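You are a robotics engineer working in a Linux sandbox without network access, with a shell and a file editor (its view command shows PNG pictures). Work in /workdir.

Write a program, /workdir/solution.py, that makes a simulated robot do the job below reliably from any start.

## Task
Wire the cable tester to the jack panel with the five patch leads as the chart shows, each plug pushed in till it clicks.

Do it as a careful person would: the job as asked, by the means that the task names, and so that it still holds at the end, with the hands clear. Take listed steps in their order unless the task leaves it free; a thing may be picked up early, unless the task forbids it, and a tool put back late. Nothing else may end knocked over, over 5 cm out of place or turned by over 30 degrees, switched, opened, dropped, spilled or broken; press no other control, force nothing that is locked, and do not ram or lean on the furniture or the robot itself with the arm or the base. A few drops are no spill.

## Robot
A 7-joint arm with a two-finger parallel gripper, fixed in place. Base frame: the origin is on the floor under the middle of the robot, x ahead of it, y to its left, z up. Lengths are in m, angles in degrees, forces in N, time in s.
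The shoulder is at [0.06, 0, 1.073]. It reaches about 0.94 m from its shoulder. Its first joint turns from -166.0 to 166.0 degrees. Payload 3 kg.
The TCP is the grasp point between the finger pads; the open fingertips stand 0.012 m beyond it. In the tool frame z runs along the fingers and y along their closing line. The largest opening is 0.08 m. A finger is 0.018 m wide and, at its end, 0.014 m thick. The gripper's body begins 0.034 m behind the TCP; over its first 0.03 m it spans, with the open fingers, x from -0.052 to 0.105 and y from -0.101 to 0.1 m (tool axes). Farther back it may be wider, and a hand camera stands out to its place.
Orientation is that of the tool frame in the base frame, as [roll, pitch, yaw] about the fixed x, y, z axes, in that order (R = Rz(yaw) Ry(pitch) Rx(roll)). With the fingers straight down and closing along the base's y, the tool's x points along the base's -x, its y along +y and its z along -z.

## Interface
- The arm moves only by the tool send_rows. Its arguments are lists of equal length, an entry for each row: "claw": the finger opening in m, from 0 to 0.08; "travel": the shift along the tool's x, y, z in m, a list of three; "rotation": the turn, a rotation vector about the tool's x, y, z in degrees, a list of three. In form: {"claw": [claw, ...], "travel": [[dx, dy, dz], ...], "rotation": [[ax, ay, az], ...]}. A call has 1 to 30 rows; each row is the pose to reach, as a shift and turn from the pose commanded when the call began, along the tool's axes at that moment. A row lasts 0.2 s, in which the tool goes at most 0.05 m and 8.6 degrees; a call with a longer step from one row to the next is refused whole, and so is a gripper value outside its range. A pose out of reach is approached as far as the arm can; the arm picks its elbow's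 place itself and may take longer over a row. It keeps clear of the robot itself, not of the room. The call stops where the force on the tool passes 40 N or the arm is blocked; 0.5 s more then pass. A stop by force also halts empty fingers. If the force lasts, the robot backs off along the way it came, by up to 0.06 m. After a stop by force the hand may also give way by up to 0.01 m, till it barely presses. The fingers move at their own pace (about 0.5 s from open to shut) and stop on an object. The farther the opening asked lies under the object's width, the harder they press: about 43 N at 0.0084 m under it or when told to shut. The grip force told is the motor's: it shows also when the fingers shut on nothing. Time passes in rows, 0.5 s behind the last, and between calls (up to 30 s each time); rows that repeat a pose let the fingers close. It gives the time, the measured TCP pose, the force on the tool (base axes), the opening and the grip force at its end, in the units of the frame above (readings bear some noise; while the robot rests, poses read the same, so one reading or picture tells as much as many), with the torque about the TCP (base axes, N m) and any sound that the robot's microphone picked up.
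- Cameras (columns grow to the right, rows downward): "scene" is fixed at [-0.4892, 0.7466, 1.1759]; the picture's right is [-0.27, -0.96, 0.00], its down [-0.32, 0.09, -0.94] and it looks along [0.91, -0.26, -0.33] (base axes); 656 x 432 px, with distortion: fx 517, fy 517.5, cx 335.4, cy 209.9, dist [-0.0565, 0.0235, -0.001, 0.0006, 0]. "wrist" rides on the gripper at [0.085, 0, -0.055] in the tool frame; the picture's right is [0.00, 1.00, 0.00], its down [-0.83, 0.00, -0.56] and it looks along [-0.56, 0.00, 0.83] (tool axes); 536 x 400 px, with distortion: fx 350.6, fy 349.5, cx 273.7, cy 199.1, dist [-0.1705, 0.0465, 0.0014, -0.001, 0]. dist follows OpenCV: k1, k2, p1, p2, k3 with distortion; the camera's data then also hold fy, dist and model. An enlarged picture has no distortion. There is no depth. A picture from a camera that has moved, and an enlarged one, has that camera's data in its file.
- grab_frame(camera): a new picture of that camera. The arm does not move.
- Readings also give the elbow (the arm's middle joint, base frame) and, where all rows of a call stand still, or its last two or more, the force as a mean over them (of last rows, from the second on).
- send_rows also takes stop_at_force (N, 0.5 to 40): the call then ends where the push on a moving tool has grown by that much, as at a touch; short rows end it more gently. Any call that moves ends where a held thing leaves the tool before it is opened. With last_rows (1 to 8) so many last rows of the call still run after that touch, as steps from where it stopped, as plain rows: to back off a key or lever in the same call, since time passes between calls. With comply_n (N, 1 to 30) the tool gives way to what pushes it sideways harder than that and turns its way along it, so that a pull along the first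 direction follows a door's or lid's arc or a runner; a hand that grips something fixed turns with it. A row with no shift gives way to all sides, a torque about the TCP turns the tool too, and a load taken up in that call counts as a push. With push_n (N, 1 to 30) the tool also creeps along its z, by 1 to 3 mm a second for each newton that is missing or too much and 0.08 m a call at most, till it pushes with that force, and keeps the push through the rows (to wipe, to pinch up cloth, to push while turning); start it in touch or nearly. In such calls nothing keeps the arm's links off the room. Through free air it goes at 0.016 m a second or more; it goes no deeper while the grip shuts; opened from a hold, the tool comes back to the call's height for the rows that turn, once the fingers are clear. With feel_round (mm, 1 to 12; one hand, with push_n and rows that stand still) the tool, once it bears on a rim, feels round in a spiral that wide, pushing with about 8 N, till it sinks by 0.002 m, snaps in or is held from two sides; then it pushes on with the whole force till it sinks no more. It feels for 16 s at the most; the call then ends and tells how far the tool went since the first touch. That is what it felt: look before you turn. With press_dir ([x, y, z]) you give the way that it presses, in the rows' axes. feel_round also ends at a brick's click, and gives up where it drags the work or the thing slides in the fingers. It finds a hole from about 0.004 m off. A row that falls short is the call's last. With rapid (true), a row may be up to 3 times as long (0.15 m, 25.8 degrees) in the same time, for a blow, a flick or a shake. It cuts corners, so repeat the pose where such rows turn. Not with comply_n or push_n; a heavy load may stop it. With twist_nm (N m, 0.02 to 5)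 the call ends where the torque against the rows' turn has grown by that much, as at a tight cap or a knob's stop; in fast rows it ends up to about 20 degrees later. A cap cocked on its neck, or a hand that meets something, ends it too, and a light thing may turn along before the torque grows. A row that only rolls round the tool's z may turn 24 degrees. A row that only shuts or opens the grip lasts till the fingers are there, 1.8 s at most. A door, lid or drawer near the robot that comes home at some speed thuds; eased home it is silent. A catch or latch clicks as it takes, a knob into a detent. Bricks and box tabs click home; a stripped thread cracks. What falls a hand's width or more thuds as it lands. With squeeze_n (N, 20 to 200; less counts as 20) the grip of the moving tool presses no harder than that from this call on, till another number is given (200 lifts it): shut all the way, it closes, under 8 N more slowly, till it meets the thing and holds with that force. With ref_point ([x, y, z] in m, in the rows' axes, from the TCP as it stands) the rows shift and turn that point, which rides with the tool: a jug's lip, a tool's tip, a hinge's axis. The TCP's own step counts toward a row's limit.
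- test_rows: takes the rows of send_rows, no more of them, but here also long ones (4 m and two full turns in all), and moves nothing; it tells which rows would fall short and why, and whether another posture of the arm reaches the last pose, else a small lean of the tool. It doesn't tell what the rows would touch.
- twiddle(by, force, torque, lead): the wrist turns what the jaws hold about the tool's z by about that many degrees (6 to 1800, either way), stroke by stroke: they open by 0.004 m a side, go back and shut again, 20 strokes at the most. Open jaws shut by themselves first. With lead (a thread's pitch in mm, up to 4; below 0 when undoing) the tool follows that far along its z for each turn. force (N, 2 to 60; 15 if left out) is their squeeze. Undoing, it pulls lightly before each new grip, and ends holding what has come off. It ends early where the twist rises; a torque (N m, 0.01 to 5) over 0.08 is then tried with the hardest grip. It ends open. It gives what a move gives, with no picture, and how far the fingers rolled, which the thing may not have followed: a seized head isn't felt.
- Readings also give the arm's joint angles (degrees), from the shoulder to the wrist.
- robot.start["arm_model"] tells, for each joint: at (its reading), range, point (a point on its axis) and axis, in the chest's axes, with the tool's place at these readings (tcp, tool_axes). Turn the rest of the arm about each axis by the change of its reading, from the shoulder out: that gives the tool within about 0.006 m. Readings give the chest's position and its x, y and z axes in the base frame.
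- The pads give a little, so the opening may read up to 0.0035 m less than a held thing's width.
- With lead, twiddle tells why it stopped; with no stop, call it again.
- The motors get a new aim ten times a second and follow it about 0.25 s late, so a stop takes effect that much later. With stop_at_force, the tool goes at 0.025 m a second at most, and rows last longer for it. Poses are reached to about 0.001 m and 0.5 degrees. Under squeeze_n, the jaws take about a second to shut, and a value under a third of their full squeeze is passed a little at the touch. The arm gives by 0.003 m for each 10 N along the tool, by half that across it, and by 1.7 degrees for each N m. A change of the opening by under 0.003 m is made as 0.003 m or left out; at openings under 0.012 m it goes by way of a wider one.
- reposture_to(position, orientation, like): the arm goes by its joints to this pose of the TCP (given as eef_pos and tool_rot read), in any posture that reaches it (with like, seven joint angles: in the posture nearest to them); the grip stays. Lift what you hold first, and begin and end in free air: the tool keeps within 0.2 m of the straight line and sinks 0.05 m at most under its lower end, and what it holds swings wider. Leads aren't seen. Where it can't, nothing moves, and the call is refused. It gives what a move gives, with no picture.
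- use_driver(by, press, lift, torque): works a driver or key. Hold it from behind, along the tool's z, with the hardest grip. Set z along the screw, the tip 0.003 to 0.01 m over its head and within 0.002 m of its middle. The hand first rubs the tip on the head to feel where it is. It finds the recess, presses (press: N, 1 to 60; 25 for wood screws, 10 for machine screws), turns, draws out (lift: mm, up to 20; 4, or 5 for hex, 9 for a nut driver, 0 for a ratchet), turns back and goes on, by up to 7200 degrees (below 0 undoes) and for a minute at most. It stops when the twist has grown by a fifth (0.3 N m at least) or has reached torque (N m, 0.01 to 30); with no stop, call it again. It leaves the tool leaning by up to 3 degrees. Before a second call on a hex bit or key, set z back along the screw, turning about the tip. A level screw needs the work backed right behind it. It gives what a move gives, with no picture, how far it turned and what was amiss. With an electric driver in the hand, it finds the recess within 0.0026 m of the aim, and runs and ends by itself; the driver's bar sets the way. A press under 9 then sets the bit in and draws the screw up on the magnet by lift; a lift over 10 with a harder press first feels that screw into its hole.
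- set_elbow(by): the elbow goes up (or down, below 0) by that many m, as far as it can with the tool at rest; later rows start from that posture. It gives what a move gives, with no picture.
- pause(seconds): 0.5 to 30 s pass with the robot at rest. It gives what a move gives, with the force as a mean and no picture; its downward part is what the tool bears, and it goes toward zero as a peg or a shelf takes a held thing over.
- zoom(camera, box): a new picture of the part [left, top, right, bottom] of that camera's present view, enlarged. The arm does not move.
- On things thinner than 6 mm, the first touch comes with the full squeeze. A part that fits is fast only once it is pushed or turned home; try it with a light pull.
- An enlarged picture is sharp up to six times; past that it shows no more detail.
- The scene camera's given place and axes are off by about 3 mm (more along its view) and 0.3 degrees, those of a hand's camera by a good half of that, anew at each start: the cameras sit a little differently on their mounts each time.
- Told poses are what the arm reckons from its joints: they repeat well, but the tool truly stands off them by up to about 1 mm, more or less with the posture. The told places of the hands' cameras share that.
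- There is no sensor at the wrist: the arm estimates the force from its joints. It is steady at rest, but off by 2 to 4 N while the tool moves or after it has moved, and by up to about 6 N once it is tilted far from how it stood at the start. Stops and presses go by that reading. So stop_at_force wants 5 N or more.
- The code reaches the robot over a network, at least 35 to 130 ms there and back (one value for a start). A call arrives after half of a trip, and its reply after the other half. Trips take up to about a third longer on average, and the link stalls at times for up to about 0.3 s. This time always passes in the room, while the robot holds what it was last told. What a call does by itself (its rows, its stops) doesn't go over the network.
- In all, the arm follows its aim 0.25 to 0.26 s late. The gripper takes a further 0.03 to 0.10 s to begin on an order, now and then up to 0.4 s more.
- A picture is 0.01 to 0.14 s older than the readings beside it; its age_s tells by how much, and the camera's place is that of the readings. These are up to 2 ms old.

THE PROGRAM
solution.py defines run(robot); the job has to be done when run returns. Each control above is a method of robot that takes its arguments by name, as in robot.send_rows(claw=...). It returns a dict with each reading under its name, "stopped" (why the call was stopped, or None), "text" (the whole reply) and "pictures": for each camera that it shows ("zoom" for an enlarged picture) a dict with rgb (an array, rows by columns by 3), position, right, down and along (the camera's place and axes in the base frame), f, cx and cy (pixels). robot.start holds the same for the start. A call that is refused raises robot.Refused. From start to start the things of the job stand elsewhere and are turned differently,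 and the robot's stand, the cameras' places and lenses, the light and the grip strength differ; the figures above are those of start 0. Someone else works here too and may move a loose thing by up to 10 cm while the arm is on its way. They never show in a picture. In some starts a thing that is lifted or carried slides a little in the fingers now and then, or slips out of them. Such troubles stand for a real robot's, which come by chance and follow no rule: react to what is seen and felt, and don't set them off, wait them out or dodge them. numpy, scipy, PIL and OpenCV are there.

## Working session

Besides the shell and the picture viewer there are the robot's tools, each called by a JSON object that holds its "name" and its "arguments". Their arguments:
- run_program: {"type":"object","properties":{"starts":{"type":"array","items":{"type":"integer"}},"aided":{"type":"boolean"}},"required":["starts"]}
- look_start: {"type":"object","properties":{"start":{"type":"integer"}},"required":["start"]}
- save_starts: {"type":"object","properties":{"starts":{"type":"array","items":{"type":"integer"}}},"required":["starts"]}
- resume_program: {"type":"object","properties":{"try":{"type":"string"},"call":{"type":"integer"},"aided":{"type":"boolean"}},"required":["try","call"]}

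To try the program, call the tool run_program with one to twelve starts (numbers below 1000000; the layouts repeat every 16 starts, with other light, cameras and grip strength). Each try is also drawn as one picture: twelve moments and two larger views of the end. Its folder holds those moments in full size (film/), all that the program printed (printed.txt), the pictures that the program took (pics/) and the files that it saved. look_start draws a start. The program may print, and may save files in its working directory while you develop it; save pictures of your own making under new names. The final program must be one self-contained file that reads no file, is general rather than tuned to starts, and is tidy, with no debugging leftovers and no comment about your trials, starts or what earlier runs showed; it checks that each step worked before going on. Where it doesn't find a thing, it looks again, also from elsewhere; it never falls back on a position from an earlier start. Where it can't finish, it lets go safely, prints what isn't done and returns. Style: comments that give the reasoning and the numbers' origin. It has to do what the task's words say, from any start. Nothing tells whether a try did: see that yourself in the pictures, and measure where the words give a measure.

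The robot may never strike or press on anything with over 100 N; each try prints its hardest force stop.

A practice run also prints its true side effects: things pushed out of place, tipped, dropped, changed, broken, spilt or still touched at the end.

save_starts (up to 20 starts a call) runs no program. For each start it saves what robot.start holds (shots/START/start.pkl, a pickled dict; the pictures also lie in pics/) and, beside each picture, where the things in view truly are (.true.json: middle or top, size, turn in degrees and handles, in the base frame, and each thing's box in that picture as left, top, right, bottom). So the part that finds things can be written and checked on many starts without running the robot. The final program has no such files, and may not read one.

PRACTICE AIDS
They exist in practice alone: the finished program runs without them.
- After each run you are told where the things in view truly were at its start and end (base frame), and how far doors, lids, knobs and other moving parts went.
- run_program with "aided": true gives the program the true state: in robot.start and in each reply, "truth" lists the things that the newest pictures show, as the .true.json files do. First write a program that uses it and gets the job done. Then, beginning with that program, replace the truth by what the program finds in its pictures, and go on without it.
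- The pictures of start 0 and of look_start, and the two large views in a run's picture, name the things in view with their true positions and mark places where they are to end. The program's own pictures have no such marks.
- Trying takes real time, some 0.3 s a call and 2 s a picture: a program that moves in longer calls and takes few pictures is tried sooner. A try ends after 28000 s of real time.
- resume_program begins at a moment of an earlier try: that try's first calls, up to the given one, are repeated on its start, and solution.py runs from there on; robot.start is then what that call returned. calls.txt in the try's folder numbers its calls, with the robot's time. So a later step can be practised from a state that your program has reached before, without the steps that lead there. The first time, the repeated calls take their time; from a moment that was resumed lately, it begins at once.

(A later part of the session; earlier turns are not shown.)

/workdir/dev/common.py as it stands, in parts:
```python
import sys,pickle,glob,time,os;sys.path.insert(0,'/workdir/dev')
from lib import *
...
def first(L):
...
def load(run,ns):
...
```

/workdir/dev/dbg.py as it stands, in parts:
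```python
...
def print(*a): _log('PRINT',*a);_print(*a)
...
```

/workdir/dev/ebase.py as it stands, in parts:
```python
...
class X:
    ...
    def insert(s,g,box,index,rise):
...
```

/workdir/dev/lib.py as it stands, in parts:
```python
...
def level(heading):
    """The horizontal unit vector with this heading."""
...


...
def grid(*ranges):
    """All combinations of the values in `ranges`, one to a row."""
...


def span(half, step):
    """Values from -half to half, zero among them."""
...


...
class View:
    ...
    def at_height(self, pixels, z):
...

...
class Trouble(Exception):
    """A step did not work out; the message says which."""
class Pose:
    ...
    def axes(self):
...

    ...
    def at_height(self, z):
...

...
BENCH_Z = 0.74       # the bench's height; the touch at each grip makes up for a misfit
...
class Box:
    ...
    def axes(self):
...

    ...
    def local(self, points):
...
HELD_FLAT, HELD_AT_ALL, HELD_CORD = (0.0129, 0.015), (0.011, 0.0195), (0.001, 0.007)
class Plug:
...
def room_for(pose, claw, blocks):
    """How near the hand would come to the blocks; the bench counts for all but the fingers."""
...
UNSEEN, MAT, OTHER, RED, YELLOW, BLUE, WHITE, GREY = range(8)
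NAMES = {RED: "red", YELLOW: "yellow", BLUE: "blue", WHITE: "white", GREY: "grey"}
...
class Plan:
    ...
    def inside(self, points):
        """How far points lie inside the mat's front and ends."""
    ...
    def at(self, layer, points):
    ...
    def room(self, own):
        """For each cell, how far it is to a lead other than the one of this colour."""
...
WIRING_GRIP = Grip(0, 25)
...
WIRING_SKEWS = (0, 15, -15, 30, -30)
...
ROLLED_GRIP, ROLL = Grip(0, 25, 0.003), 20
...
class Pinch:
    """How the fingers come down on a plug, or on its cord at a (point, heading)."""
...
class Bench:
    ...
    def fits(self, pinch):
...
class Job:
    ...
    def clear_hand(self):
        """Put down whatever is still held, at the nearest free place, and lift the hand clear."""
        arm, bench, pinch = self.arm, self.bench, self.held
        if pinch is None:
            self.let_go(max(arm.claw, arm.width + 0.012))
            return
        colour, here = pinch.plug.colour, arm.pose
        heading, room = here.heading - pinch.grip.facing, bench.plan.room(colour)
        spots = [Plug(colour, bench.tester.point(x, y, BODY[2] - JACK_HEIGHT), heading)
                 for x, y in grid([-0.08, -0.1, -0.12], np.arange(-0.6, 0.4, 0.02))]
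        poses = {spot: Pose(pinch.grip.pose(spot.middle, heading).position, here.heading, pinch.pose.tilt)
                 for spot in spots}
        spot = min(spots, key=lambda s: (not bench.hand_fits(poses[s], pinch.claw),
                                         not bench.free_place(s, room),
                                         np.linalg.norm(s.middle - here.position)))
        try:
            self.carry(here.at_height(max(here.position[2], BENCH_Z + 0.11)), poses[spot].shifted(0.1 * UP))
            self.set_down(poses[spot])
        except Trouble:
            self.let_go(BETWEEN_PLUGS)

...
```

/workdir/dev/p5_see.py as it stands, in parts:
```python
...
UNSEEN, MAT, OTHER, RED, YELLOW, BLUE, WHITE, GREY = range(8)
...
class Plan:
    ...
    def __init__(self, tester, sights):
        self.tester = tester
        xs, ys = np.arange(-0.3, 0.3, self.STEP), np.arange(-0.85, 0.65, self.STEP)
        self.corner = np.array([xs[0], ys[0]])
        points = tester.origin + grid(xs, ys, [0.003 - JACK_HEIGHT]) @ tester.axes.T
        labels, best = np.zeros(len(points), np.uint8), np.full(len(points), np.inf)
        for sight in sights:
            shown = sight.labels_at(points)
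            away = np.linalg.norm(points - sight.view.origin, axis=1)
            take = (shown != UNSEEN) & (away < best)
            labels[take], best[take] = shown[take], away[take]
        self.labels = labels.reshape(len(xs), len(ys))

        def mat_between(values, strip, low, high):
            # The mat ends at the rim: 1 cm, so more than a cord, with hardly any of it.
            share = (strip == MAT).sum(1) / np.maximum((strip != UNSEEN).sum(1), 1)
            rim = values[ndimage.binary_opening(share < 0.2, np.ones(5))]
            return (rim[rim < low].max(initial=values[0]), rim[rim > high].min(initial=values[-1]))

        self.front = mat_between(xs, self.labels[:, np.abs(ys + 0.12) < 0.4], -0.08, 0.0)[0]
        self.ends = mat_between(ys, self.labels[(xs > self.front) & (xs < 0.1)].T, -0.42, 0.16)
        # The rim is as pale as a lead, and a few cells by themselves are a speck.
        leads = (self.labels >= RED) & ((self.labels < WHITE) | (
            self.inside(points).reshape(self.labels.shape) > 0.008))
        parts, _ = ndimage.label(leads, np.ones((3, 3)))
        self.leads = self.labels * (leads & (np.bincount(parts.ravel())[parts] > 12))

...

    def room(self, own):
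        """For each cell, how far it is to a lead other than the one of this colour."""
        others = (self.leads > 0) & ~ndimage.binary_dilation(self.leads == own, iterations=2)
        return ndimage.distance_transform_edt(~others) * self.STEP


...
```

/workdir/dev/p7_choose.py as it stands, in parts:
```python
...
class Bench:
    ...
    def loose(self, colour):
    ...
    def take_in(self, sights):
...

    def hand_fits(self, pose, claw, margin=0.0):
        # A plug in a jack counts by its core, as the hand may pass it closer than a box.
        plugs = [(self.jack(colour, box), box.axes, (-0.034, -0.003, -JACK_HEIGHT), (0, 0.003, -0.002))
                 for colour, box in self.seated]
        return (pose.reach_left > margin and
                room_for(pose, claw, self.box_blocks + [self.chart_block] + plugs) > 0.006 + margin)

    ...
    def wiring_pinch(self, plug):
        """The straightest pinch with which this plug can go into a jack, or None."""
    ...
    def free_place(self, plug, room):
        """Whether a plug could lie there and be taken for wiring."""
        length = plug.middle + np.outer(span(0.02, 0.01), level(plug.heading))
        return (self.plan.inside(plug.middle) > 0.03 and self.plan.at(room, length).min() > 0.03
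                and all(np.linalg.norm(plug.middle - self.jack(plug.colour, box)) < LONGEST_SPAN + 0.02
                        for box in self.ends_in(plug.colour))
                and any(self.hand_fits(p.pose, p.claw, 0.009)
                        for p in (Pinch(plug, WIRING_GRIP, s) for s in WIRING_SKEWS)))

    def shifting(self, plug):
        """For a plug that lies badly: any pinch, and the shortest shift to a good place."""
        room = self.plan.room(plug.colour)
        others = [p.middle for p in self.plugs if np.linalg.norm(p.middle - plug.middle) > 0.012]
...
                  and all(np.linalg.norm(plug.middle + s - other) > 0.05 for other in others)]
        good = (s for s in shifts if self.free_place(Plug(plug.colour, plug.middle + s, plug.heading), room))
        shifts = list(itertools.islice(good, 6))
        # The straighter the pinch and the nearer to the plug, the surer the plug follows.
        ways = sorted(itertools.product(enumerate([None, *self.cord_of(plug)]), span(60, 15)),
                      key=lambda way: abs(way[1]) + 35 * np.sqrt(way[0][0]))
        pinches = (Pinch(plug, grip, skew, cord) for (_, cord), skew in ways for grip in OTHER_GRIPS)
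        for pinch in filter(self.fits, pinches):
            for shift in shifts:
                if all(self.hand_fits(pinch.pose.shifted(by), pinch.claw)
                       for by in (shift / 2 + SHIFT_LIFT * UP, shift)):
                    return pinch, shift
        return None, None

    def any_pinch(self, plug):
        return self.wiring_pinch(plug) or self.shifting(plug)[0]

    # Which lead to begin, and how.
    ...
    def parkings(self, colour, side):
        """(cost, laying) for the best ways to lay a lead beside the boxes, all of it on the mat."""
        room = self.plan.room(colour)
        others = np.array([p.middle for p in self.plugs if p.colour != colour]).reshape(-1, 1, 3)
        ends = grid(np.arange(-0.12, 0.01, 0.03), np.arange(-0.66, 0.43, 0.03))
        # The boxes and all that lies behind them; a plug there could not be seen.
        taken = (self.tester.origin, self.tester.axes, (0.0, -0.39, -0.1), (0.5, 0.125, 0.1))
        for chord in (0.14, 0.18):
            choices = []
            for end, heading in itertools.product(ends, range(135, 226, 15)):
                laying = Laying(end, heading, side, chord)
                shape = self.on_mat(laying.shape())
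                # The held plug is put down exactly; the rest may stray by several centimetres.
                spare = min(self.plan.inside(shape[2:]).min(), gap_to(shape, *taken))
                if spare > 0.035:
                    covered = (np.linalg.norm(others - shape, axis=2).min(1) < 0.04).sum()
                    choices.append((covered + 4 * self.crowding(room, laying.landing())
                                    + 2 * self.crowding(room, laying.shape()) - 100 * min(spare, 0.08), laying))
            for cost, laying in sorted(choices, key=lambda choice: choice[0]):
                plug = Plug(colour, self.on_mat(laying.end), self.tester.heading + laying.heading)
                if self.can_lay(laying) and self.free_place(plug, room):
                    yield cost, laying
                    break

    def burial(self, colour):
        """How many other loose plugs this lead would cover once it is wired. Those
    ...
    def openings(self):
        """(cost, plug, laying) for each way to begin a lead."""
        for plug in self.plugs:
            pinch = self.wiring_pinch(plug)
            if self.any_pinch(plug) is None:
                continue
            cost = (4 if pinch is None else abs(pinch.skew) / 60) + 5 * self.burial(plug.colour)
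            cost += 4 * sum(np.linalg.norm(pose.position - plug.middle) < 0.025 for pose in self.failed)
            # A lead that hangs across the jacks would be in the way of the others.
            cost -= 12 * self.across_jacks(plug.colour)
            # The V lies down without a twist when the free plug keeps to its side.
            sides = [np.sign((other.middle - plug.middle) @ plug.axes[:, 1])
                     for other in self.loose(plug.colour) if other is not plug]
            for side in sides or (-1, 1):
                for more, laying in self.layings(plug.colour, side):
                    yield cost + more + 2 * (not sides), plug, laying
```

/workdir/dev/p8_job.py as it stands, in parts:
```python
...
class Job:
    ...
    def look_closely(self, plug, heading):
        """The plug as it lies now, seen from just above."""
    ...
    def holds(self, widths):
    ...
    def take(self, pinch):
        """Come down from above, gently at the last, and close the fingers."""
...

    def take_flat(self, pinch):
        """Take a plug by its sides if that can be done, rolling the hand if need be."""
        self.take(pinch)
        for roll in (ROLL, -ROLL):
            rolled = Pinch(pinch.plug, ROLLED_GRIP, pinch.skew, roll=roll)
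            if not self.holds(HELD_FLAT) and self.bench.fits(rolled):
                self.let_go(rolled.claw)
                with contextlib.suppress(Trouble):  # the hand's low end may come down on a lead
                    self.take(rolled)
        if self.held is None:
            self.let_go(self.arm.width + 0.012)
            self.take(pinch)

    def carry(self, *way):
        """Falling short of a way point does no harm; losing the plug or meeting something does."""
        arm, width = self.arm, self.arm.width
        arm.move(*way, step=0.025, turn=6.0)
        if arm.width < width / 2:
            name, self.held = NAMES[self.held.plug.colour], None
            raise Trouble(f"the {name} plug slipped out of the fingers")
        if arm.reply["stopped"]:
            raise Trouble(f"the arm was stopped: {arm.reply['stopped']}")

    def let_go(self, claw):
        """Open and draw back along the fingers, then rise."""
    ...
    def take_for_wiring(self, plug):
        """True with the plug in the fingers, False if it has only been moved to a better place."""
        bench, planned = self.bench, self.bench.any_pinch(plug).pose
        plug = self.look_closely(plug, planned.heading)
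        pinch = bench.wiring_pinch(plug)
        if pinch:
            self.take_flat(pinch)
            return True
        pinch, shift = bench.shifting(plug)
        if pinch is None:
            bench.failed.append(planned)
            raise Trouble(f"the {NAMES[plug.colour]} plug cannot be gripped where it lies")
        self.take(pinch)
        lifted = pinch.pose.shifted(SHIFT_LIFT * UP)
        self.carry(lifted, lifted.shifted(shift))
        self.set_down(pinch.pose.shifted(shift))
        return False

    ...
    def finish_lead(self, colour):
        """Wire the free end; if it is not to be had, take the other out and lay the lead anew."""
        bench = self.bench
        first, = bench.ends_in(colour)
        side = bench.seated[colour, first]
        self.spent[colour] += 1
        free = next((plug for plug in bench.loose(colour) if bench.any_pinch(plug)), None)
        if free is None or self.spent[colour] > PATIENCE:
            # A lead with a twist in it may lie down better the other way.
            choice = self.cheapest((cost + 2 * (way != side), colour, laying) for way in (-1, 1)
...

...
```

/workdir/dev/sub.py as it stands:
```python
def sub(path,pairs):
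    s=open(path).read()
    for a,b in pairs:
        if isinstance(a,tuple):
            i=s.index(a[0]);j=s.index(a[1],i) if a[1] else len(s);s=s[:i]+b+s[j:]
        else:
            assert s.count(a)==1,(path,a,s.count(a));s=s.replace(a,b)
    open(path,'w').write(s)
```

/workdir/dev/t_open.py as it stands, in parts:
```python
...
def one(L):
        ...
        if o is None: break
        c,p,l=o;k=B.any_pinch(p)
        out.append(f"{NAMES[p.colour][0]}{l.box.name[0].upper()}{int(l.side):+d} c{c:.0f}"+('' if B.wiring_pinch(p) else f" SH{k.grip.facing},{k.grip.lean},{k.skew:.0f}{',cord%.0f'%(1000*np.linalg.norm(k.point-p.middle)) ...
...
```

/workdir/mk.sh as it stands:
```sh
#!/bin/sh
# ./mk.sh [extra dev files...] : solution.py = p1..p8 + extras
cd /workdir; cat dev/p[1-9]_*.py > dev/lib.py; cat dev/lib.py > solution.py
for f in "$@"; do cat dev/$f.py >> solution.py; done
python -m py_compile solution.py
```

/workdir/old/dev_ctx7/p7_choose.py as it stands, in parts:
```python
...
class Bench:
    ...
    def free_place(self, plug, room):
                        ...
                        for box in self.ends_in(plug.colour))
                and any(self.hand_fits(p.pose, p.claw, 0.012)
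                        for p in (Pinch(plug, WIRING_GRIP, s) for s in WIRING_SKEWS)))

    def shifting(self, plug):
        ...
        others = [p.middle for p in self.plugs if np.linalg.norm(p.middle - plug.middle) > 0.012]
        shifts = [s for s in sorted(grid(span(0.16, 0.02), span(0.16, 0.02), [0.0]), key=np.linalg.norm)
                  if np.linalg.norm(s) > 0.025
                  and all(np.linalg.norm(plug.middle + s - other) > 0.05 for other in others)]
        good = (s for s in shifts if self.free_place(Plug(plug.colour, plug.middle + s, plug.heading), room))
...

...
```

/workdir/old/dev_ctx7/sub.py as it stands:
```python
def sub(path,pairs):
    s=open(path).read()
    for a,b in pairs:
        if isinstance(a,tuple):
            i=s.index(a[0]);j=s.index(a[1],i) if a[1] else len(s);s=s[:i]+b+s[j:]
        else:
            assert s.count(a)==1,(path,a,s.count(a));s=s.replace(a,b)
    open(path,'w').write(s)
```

View /workdir/pics/t.png

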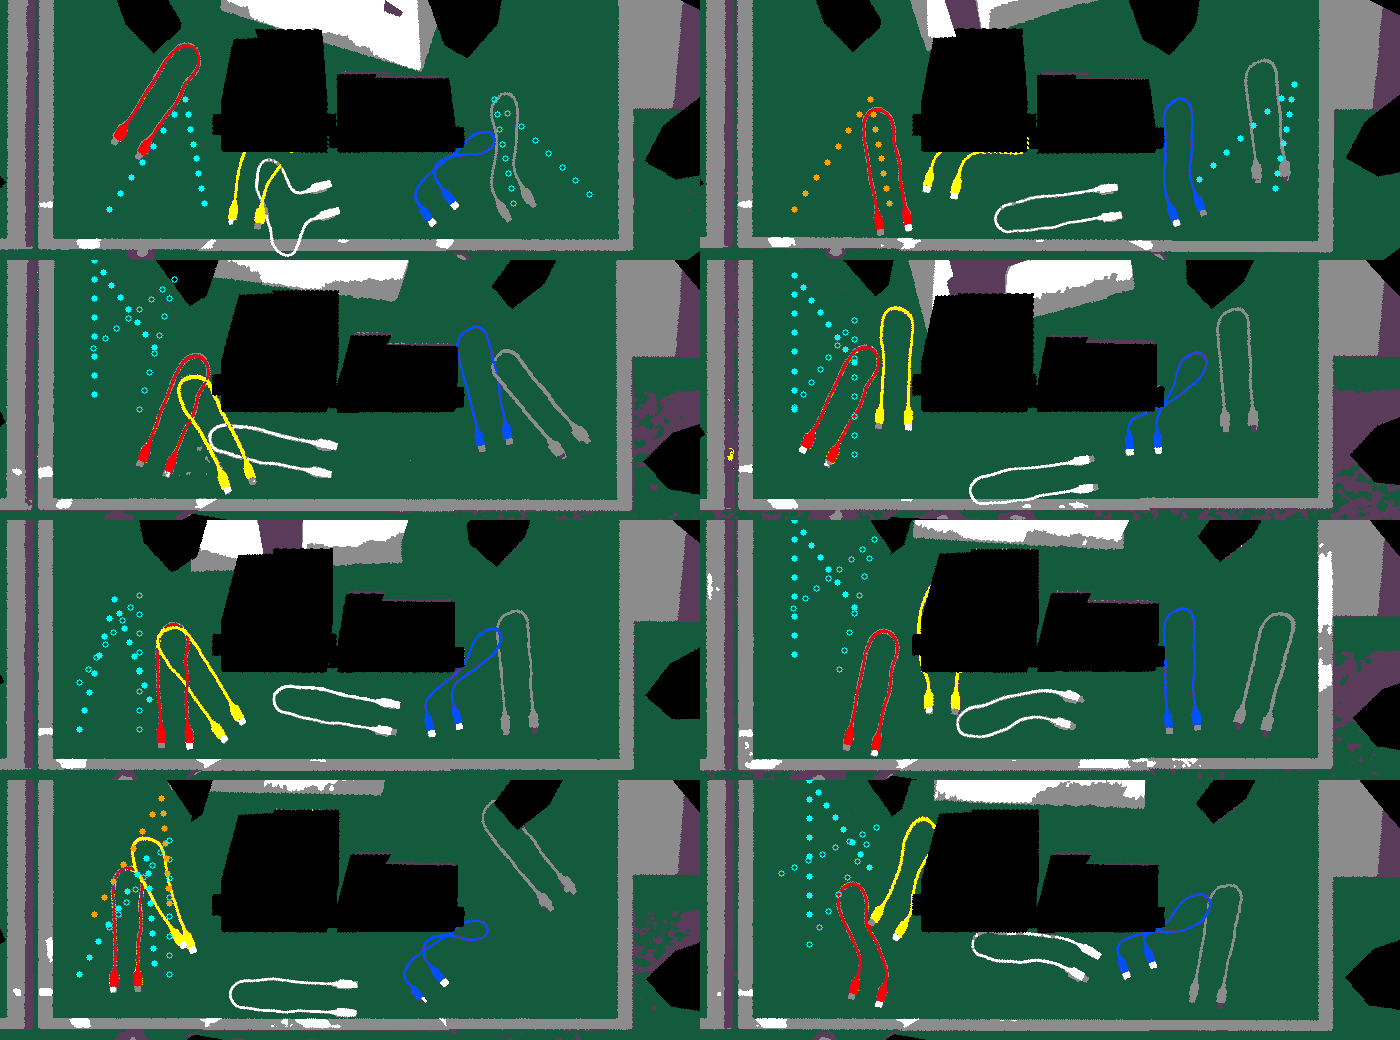

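```bash
cd /workdir && cat > /tmp/ed3.py <<'E'
import sys;sys.path.insert(0,'/workdir/dev')
from sub import sub
sub('/workdir/dev/p7_choose.py',[
("any(self.hand_fits(p.pose, p.claw, 0.012)","any(self.hand_fits(p.pose, p.claw, 0.009)"),
("""        shifts = [s for s in sorted(grid(span(0.16, 0.02), span(0.16, 0.02), [0.0]), key=np.linalg.norm)
                  if s.any()
""","""        shifts = grid(span(0.16, 0.01), span(0.16, 0.02), [0.0]) @ self.tester.axes.T
        shifts = [s for s in sorted(shifts, key=np.linalg.norm) if np.linalg.norm(s) > 0.015
"""),
("np.arange(-0.12, 0.07, 0.03)","np.arange(-0.12, 0.01, 0.03)"),
])
E
python /tmp/ed3.py && ./mk.sh dbg && python - <<'E'
exec(open('/workdir/dev/common.py').read())
for L in (0,1,12):
    B=first(L);B.take_in(B.sights)
    for p in B.loose(YELLOW):
        t=time.time();k,s=B.shifting(p);print(L,np.round(B.tester.local(p.middle)*1000),k and (k.grip.facing,k.grip.lean,k.skew,k.on_cord,np.round(s@B.tester.axes*1000)),round(time.time()-t,1))
B,S,ds=load('026_start48',[28])
print(B.tester.local(S[0].view.at_height(np.array([[320.,392],[400,385],[500,352]]),BENCH_Z)))
E
```

```text
0 [-128.   83.  -37.] (180, -25, np.int64(0), False, array([-10.,  40.,   0.])) 0.1
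0 [-136.   27.  -37.] (180, -25, np.int64(0), False, array([  0., 120.,   0.])) 0.1
1 [-75.  38. -38.] (180, -25, np.int64(0), False, array([-70., -20.,   0.])) 0.4
1 [-66.  92. -38.] (180, -25, np.int64(0), False, array([-80., -20.,   0.])) 0.2
12 [-68.  37. -37.] (180, -25, np.int64(0), False, array([-70.,  40.,   0.])) 0.2
12 [-65.  93. -37.] (180, -25, np.int64(0), False, array([-80.,   0.,   0.])) 0.3
[[ 0.5   -0.678 -0.044]
 [ 0.562 -0.54  -0.044]
 [ 0.575 -0.348 -0.044]]
```

```bash
cd /workdir && python - <<'E'
exec(open('/workdir/dev/common.py').read())
B=first(0);B.take_in(B.sights);p=B.loose(YELLOW)[0];room=B.plan.room(YELLOW);print(B.plan.front)
for s in ((-.01,0,0),(-.015,0,0),(-.02,0,0),(-.02,.02,0),(-.01,.02,0)):
    q=Plug(YELLOW,p.middle+B.tester.axes@s,p.heading);length=q.middle+np.outer(span(0.02,0.01),level(q.heading))
    print(s,round(float(B.plan.inside(q.middle)),4),B.plan.at(room,length).min(),[round(1000*room_for(Pinch(q,WIRING_GRIP,k).pose,.03,B.box_blocks)) for k in WIRING_SKEWS])
E
```

```text
-0.17999999999999988
(-0.01, 0, 0) 0.0423 0.0 [2, 3, 8, 7, 13]
(-0.015, 0, 0) 0.0373 0.002 [7, 8, 13, 12, 17]
(-0.02, 0, 0) 0.0323 0.002 [12, 13, 18, 17, 21]
(-0.02, 0.02, 0) 0.0323 0.01 [12, 13, 18, 21, 21]
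(-0.01, 0.02, 0) 0.0423 0.011661903789690602 [2, 3, 8, 16, 17]
```

```bash
cd /workdir && cat > /tmp/ed4.py <<'E'
import sys,re;sys.path.insert(0,'/workdir/dev')
from sub import sub
sub('/workdir/dev/p5_see.py',[
("""        self.labels = labels.reshape(len(xs), len(ys))
""","""        self.labels, self.points = labels.reshape(len(xs), len(ys)), points.reshape(len(xs), len(ys), 3)
"""),
("""((self.labels < WHITE) | (
            self.inside(points).reshape(self.labels.shape) > 0.008))""","""((self.labels < WHITE) | (self.inside(self.points) > 0.008))"""),
('''    def room(self, own):
        """For each cell, how far it is to a lead other than the one of this colour."""
        others = (self.leads > 0) & ~ndimage.binary_dilation(self.leads == own, iterations=2)
''','''    def room(self, own, noses):
        """For each cell, how far it is to a lead other than the one of this colour.
        Its plugs' metal noses are named, as they look like bits of a pale lead."""
        others = (self.leads > 0) & ~ndimage.binary_dilation(self.leads == own, iterations=2)
        for nose in noses:
            others &= np.linalg.norm(self.points - nose, axis=2) > 0.016
'''),
])
for f in ('p7_choose','p8_job'):
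    p=f'/workdir/dev/{f}.py';s=open(p).read();s=s.replace('self.plan.room(','self.room(').replace('bench.plan.room(','bench.room(');open(p,'w').write(s)
sub('/workdir/dev/p7_choose.py',[
("""    def hand_fits(self, pose, claw, margin=0.0):""","""    def room(self, colour):
        return self.plan.room(colour, [plug.middle + 0.02 * plug.axes[:, 0] for plug in self.loose(colour)])

    def hand_fits(self, pose, claw, margin=0.0):"""),
])
E
python /tmp/ed4.py && ./mk.sh dbg && python - <<'E'
exec(open('/workdir/dev/common.py').read())
for L in (0,1,12):
    B=first(L);B.take_in(B.sights)
    for p in B.loose(YELLOW):
        t=time.time();k,s=B.shifting(p);print(L,np.round(B.tester.local(p.middle)*1000),k and (k.grip.facing,k.grip.lean,k.skew,k.on_cord,np.round(s@B.tester.axes*1000)),round(time.time()-t,1))
E
python dev/t_open.py
```

```text
0 [-128.   83.  -37.] (180, -25, np.int64(0), False, array([-20.,  -0.,   0.])) 0.1
0 [-136.   27.  -37.] (180, -25, np.int64(0), False, array([  0., 120.,   0.])) 0.1
1 [-75.  38. -38.] (180, -25, np.int64(0), False, array([-70.,   0.,   0.])) 0.5
1 [-66.  92. -38.] (180, -25, np.int64(0), False, array([-80., -20.,   0.])) 0.3
12 [-68.  37. -37.] (180, -25, np.int64(0), False, array([-70.,  40.,   0.])) 0.2
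12 [-65.  93. -37.] (180, -25, np.int64(0), False, array([-80.,   0.,   0.])) 0.4
0 (9s) yT-1 c2 SH180,-25,0; wP+1 c0; gP+1 c0; bP+1 c0; rP+1 c0
1 (10s) yP+1 c-7 SH180,-25,0; wP+1 c1; gP+1 c0; rT-1 c0; bP+1 c0
2 (21s) wT-1 c3; gT-1 c1; yP+1 c4 SH180,-25,0; rP+1 c0; bT-1 c4 SH180,-25,0
3 (12s) wP+1 c0; yP+1 c0; gP+1 c0; rT-1 c1; bP+1 c4 SH180,-25,0
4 (16s) wT-1 c5 SH180,-25,-60; yT+1 c1; rT-1 c0; gP+1 c0; bP+1 c4 SH180,-25,0
5 (20s) wP+1 c0; gT-1 c0; rP+1 c0; yT-1 c4 SH180,-25,0; bP+1 c4 SH180,-25,15
6 (26s) wP+1 c5 SH180,-25,-45; gP+1 c0; rT-1 c2; yT-1 c4 SH180,-25,0; bP+1 c4 SH180,-25,15
7 (17s) wP+1 c1; gP+1 c0; rT-1 c0; bT-1 c0; yP+1 c0
8 (11s) wT+1 c3; bP+1 c0; yT-1 c0; rP+1 c0; gT-1 c4 SH180,-25,0
9 (21s) wP+1 c0; gP+1 c0; yP+1 c4 SH180,-25,0; bP+1 c4 SH180,-25,0; rP+1 c0
10 (20s) wT-1 c2; gT-1 c1; rT-1 c4; yT-1 c4 SH180,-25,0; bP+1 c4 SH180,-25,0
11 (14s) wT+1 c2; gP+1 c1; yP+1 c4 SH180,-25,0; bP+1 c4 SH180,-25,0; rP+1 c0
12 (11s) yP+1 c2 SH180,-25,0; wP+1 c2; gP+1 c0; rT-1 c0; bT-1 c0
13 (10s) wP+1 c0; bP+1 c1; rT-1 c0; gP+1 c4 SH180,-25,0; yT-1 c4 SH180,25,45
14 (14s) yP+1 c0; gP+1 c1; wP+1 c4 SH180,-25,-45; rT-1 c0; bT-1 c4 SH180,-25,0
15 (9s) wP+1 c4 SH180,-25,-15; gP+1 c0; yT-1 c4 SH180,-25,0; bT-1 c4 SH180,-25,0; rT-1 c0
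```

```bash
cd /workdir && cat > /tmp/ed5.py <<'E'
import sys,re;sys.path.insert(0,'/workdir/dev')
from sub import sub
sub('/workdir/dev/p7_choose.py',[
("""            pinch = self.wiring_pinch(plug)
            if self.any_pinch(plug) is None:
                continue
            cost = (4 if pinch is None else abs(pinch.skew) / 60) + 5 * self.burial(plug.colour)
""","""            pinch, shift = self.approach(plug)
            if pinch is None:
                continue
            cost = abs(pinch.skew) / 60 if shift is None else 2 + 35 * np.linalg.norm(shift)
            cost += 5 * self.burial(plug.colour)
"""),
('''    def any_pinch(self, plug):
        return self.wiring_pinch(plug) or self.shifting(plug)[0]
''','''    def approach(self, plug):
        """(pinch, shift): no shift if the plug can be wired at once, no pinch if it cannot be had."""
        pinch = self.wiring_pinch(plug)
        return (pinch, None) if pinch else self.shifting(plug)
'''),
])
sub('/workdir/dev/p8_job.py',[
("""        bench, planned = self.bench, self.bench.any_pinch(plug).pose
        plug = self.look_closely(plug, planned.heading)
        pinch = bench.wiring_pinch(plug)
        if pinch:
            self.take_flat(pinch)
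            return True
        pinch, shift = bench.shifting(plug)
        if pinch is None:
            bench.failed.append(planned)
            raise Trouble(f"the {NAMES[plug.colour]} plug cannot be gripped where it lies")
""","""        bench, planned = self.bench, self.bench.approach(plug)[0].pose
        pinch, shift = bench.approach(self.look_closely(plug, planned.heading))
        if pinch is None:
            bench.failed.append(planned)
            raise Trouble(f"the {NAMES[plug.colour]} plug cannot be gripped where it lies")
        if shift is None:
            self.take_flat(pinch)
            return True
"""),
("if bench.any_pinch(plug)), None)","if bench.approach(plug)[0]), None)"),
])
E
python /tmp/ed5.py && sed -i 's/B.any_pinch(p)/B.approach(p)[0]/' dev/t_open.py && ./mk.sh dbg && python dev/t_open.py | cut -c1-120; for s in 48 49 52 57 59 60 61 63; do for c in red yellow blue white grey; do python dev/brief.py 025/$s $c | grep roll | sed 's/.*> //' | sed "s/^/$s $c /" | cut -c1-170; done; done
```

```text
0 (9s) yP+1 c1 SH180,-25,0; wP+1 c0; gP+1 c0; bP+1 c0; rP+1 c0
1 (10s) yP+1 c-6 SH180,-25,0; wP+1 c1; gP+1 c0; rT-1 c0; bP+1 c0
2 (21s) wT-1 c3; gT-1 c1; bT-1 c3 SH180,-25,0; yP+1 c4 SH180,-25,0; rP+1 c0
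3 (12s) wP+1 c0; yP+1 c0; gP+1 c0; rT-1 c1; bT-1 c3 SH180,-25,0
4 (15s) wT-1 c5 SH180,-25,-60; yT+1 c1; rT-1 c0; gP+1 c0; bT-1 c3 SH180,-25,0
5 (19s) wP+1 c0; gT-1 c0; rP+1 c0; bT-1 c3 SH180,-25,0; yP+1 c3 SH180,-25,0
6 (23s) wP+1 c4 SH180,-25,-45; gP+1 c0; rT-1 c2; bT-1 c3 SH180,-25,0; yP+1 c3 SH180,-25,0
7 (17s) wP+1 c1; gP+1 c0; rT-1 c0; bT-1 c0; yP+1 c0
8 (10s) wT+1 c3; bP+1 c0; yT-1 c0; rP+1 c0; gT-1 c3 SH180,-25,0
9 (22s) wP+1 c0; gP+1 c0; yP+1 c4 SH180,-25,0; rP+1 c4; bT-1 c4 SH180,-25,0
10 (15s) wT-1 c2; gT-1 c1; yT-1 c4 SH180,-25,0; rP+1 c0; bT-1 c4 SH180,-25,0
11 (14s) wT+1 c2; gP+1 c1; yP+1 c3 SH180,-25,0; bP+1 c3 SH180,-25,0; rP+1 c0
12 (11s) yP+1 c3 SH180,-25,0; wP+1 c2; gP+1 c0; rT-1 c0; bT-1 c0
13 (8s) wP+1 c0; bP+1 c1; rT-1 c0; gP+1 c3 SH180,-25,0; yP+1 c3 SH0,0,0,cord48
14 (13s) yP+1 c0; gP+1 c1; wP+1 c3 SH180,-25,-45; rT-1 c0; bT-1 c4 SH180,-25,0
15 (10s) wP+1 c4 SH180,-25,-15; gP+1 c0; bP+1 c4 SH180,-25,0; rT-1 c0; yP+1 c5 SH180,-25,0
48 yellow #55 t90 top18 0,25,0,tw127 w12.4 0,25,0,tw127,roll,20.0 w12.1 0,25,0,tw127,roll,-20.0 w12.0 LP1/0.31 ! is not straight in fingers sd HEARD 
52 blue #35 t85 top18 0,25,30,tw-71 w12.3 0,25,30,tw-70,roll,20.0 !fingers did not get down be
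52 blue #59 t86 top17 0,25,0,tw-101 w12.3 0,25,0,tw-101,roll,-20.0 w12.3 LT-1/0.28 ! is not straight in fingers sd short  short 
57 blue #64 t90 top18 0,25,0,tw-11 w12.2 0,25,0,tw-10,roll,20.0 w12.2 0,25,0,tw-11,roll,-20.0 w11.9 ! lies on its side.
59 red #73 t90 top15 0,25,0,tw150 w12.1 0,25,0,tw150,roll,20.0 w12.1 0,25,0,tw151,roll,-20.0 w12.1 LP1/0.28 !yellow slipped out of finge
59 yellow #73 t90 top15 0,25,0,tw150 w12.1 0,25,0,tw150,roll,20.0 w12.1 0,25,0,tw151,roll,-20.0 w12.1 LP1/0.28 ! slipped out of fingers.
59 yellow #77 t90 top16 0,25,0,tw143 w12.4 0,25,0,tw142,roll,20.0 w12.1 0,25,0,tw143,roll,-20.0 w12.1 LT1/0.28 ! is not straight in fingers sd
59 blue #45 t88 top16 0,25,0,tw18 w12.1 0,25,0,tw19,roll,20.0 w12.1 0,25,0,tw18,roll,-20.0 w12.1 LT-1/0.28 ! is not straight in fingers sd
60 yellow #14 t93 top21 0,25,0,tw148 w18.4 0,25,0,tw148,roll,20.0 !fingers did not get down be
60 yellow #22 t83 top19 0,25,0,tw122 w12.2 0,25,0,tw122,roll,-20.0 w12.2 LT1/0.28 ! is not straight in fingers sd
```

```bash
cd /workdir && cat > /tmp/ed6.py <<'E'
import sys,re;sys.path.insert(0,'/workdir/dev')
from sub import sub
sub('/workdir/dev/p8_job.py',[
(("    def take_flat(self, pinch):","    def carry("),'''    def take_flat(self, pinch):
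        """Take a plug by its sides; where it stands on an edge, with the hand rolled."""
        self.take(pinch)
        if self.arm.width < HELD_FLAT[1]:
            return
        for roll in (ROLL, -ROLL):
            rolled = Pinch(pinch.plug, ROLLED_GRIP, pinch.skew, roll=roll)
            if not self.holds(HELD_FLAT) and self.bench.fits(rolled):
                self.let_go(rolled.claw)
                with contextlib.suppress(Trouble):  # the hand's low end may come down on a lead
                    self.take(rolled)
        if self.held is None:
            self.let_go(self.arm.width + 0.012)
            self.take(pinch)

'''),
])
E
python /tmp/ed6.py && ./mk.sh dbg
```

```text
(no output)
```

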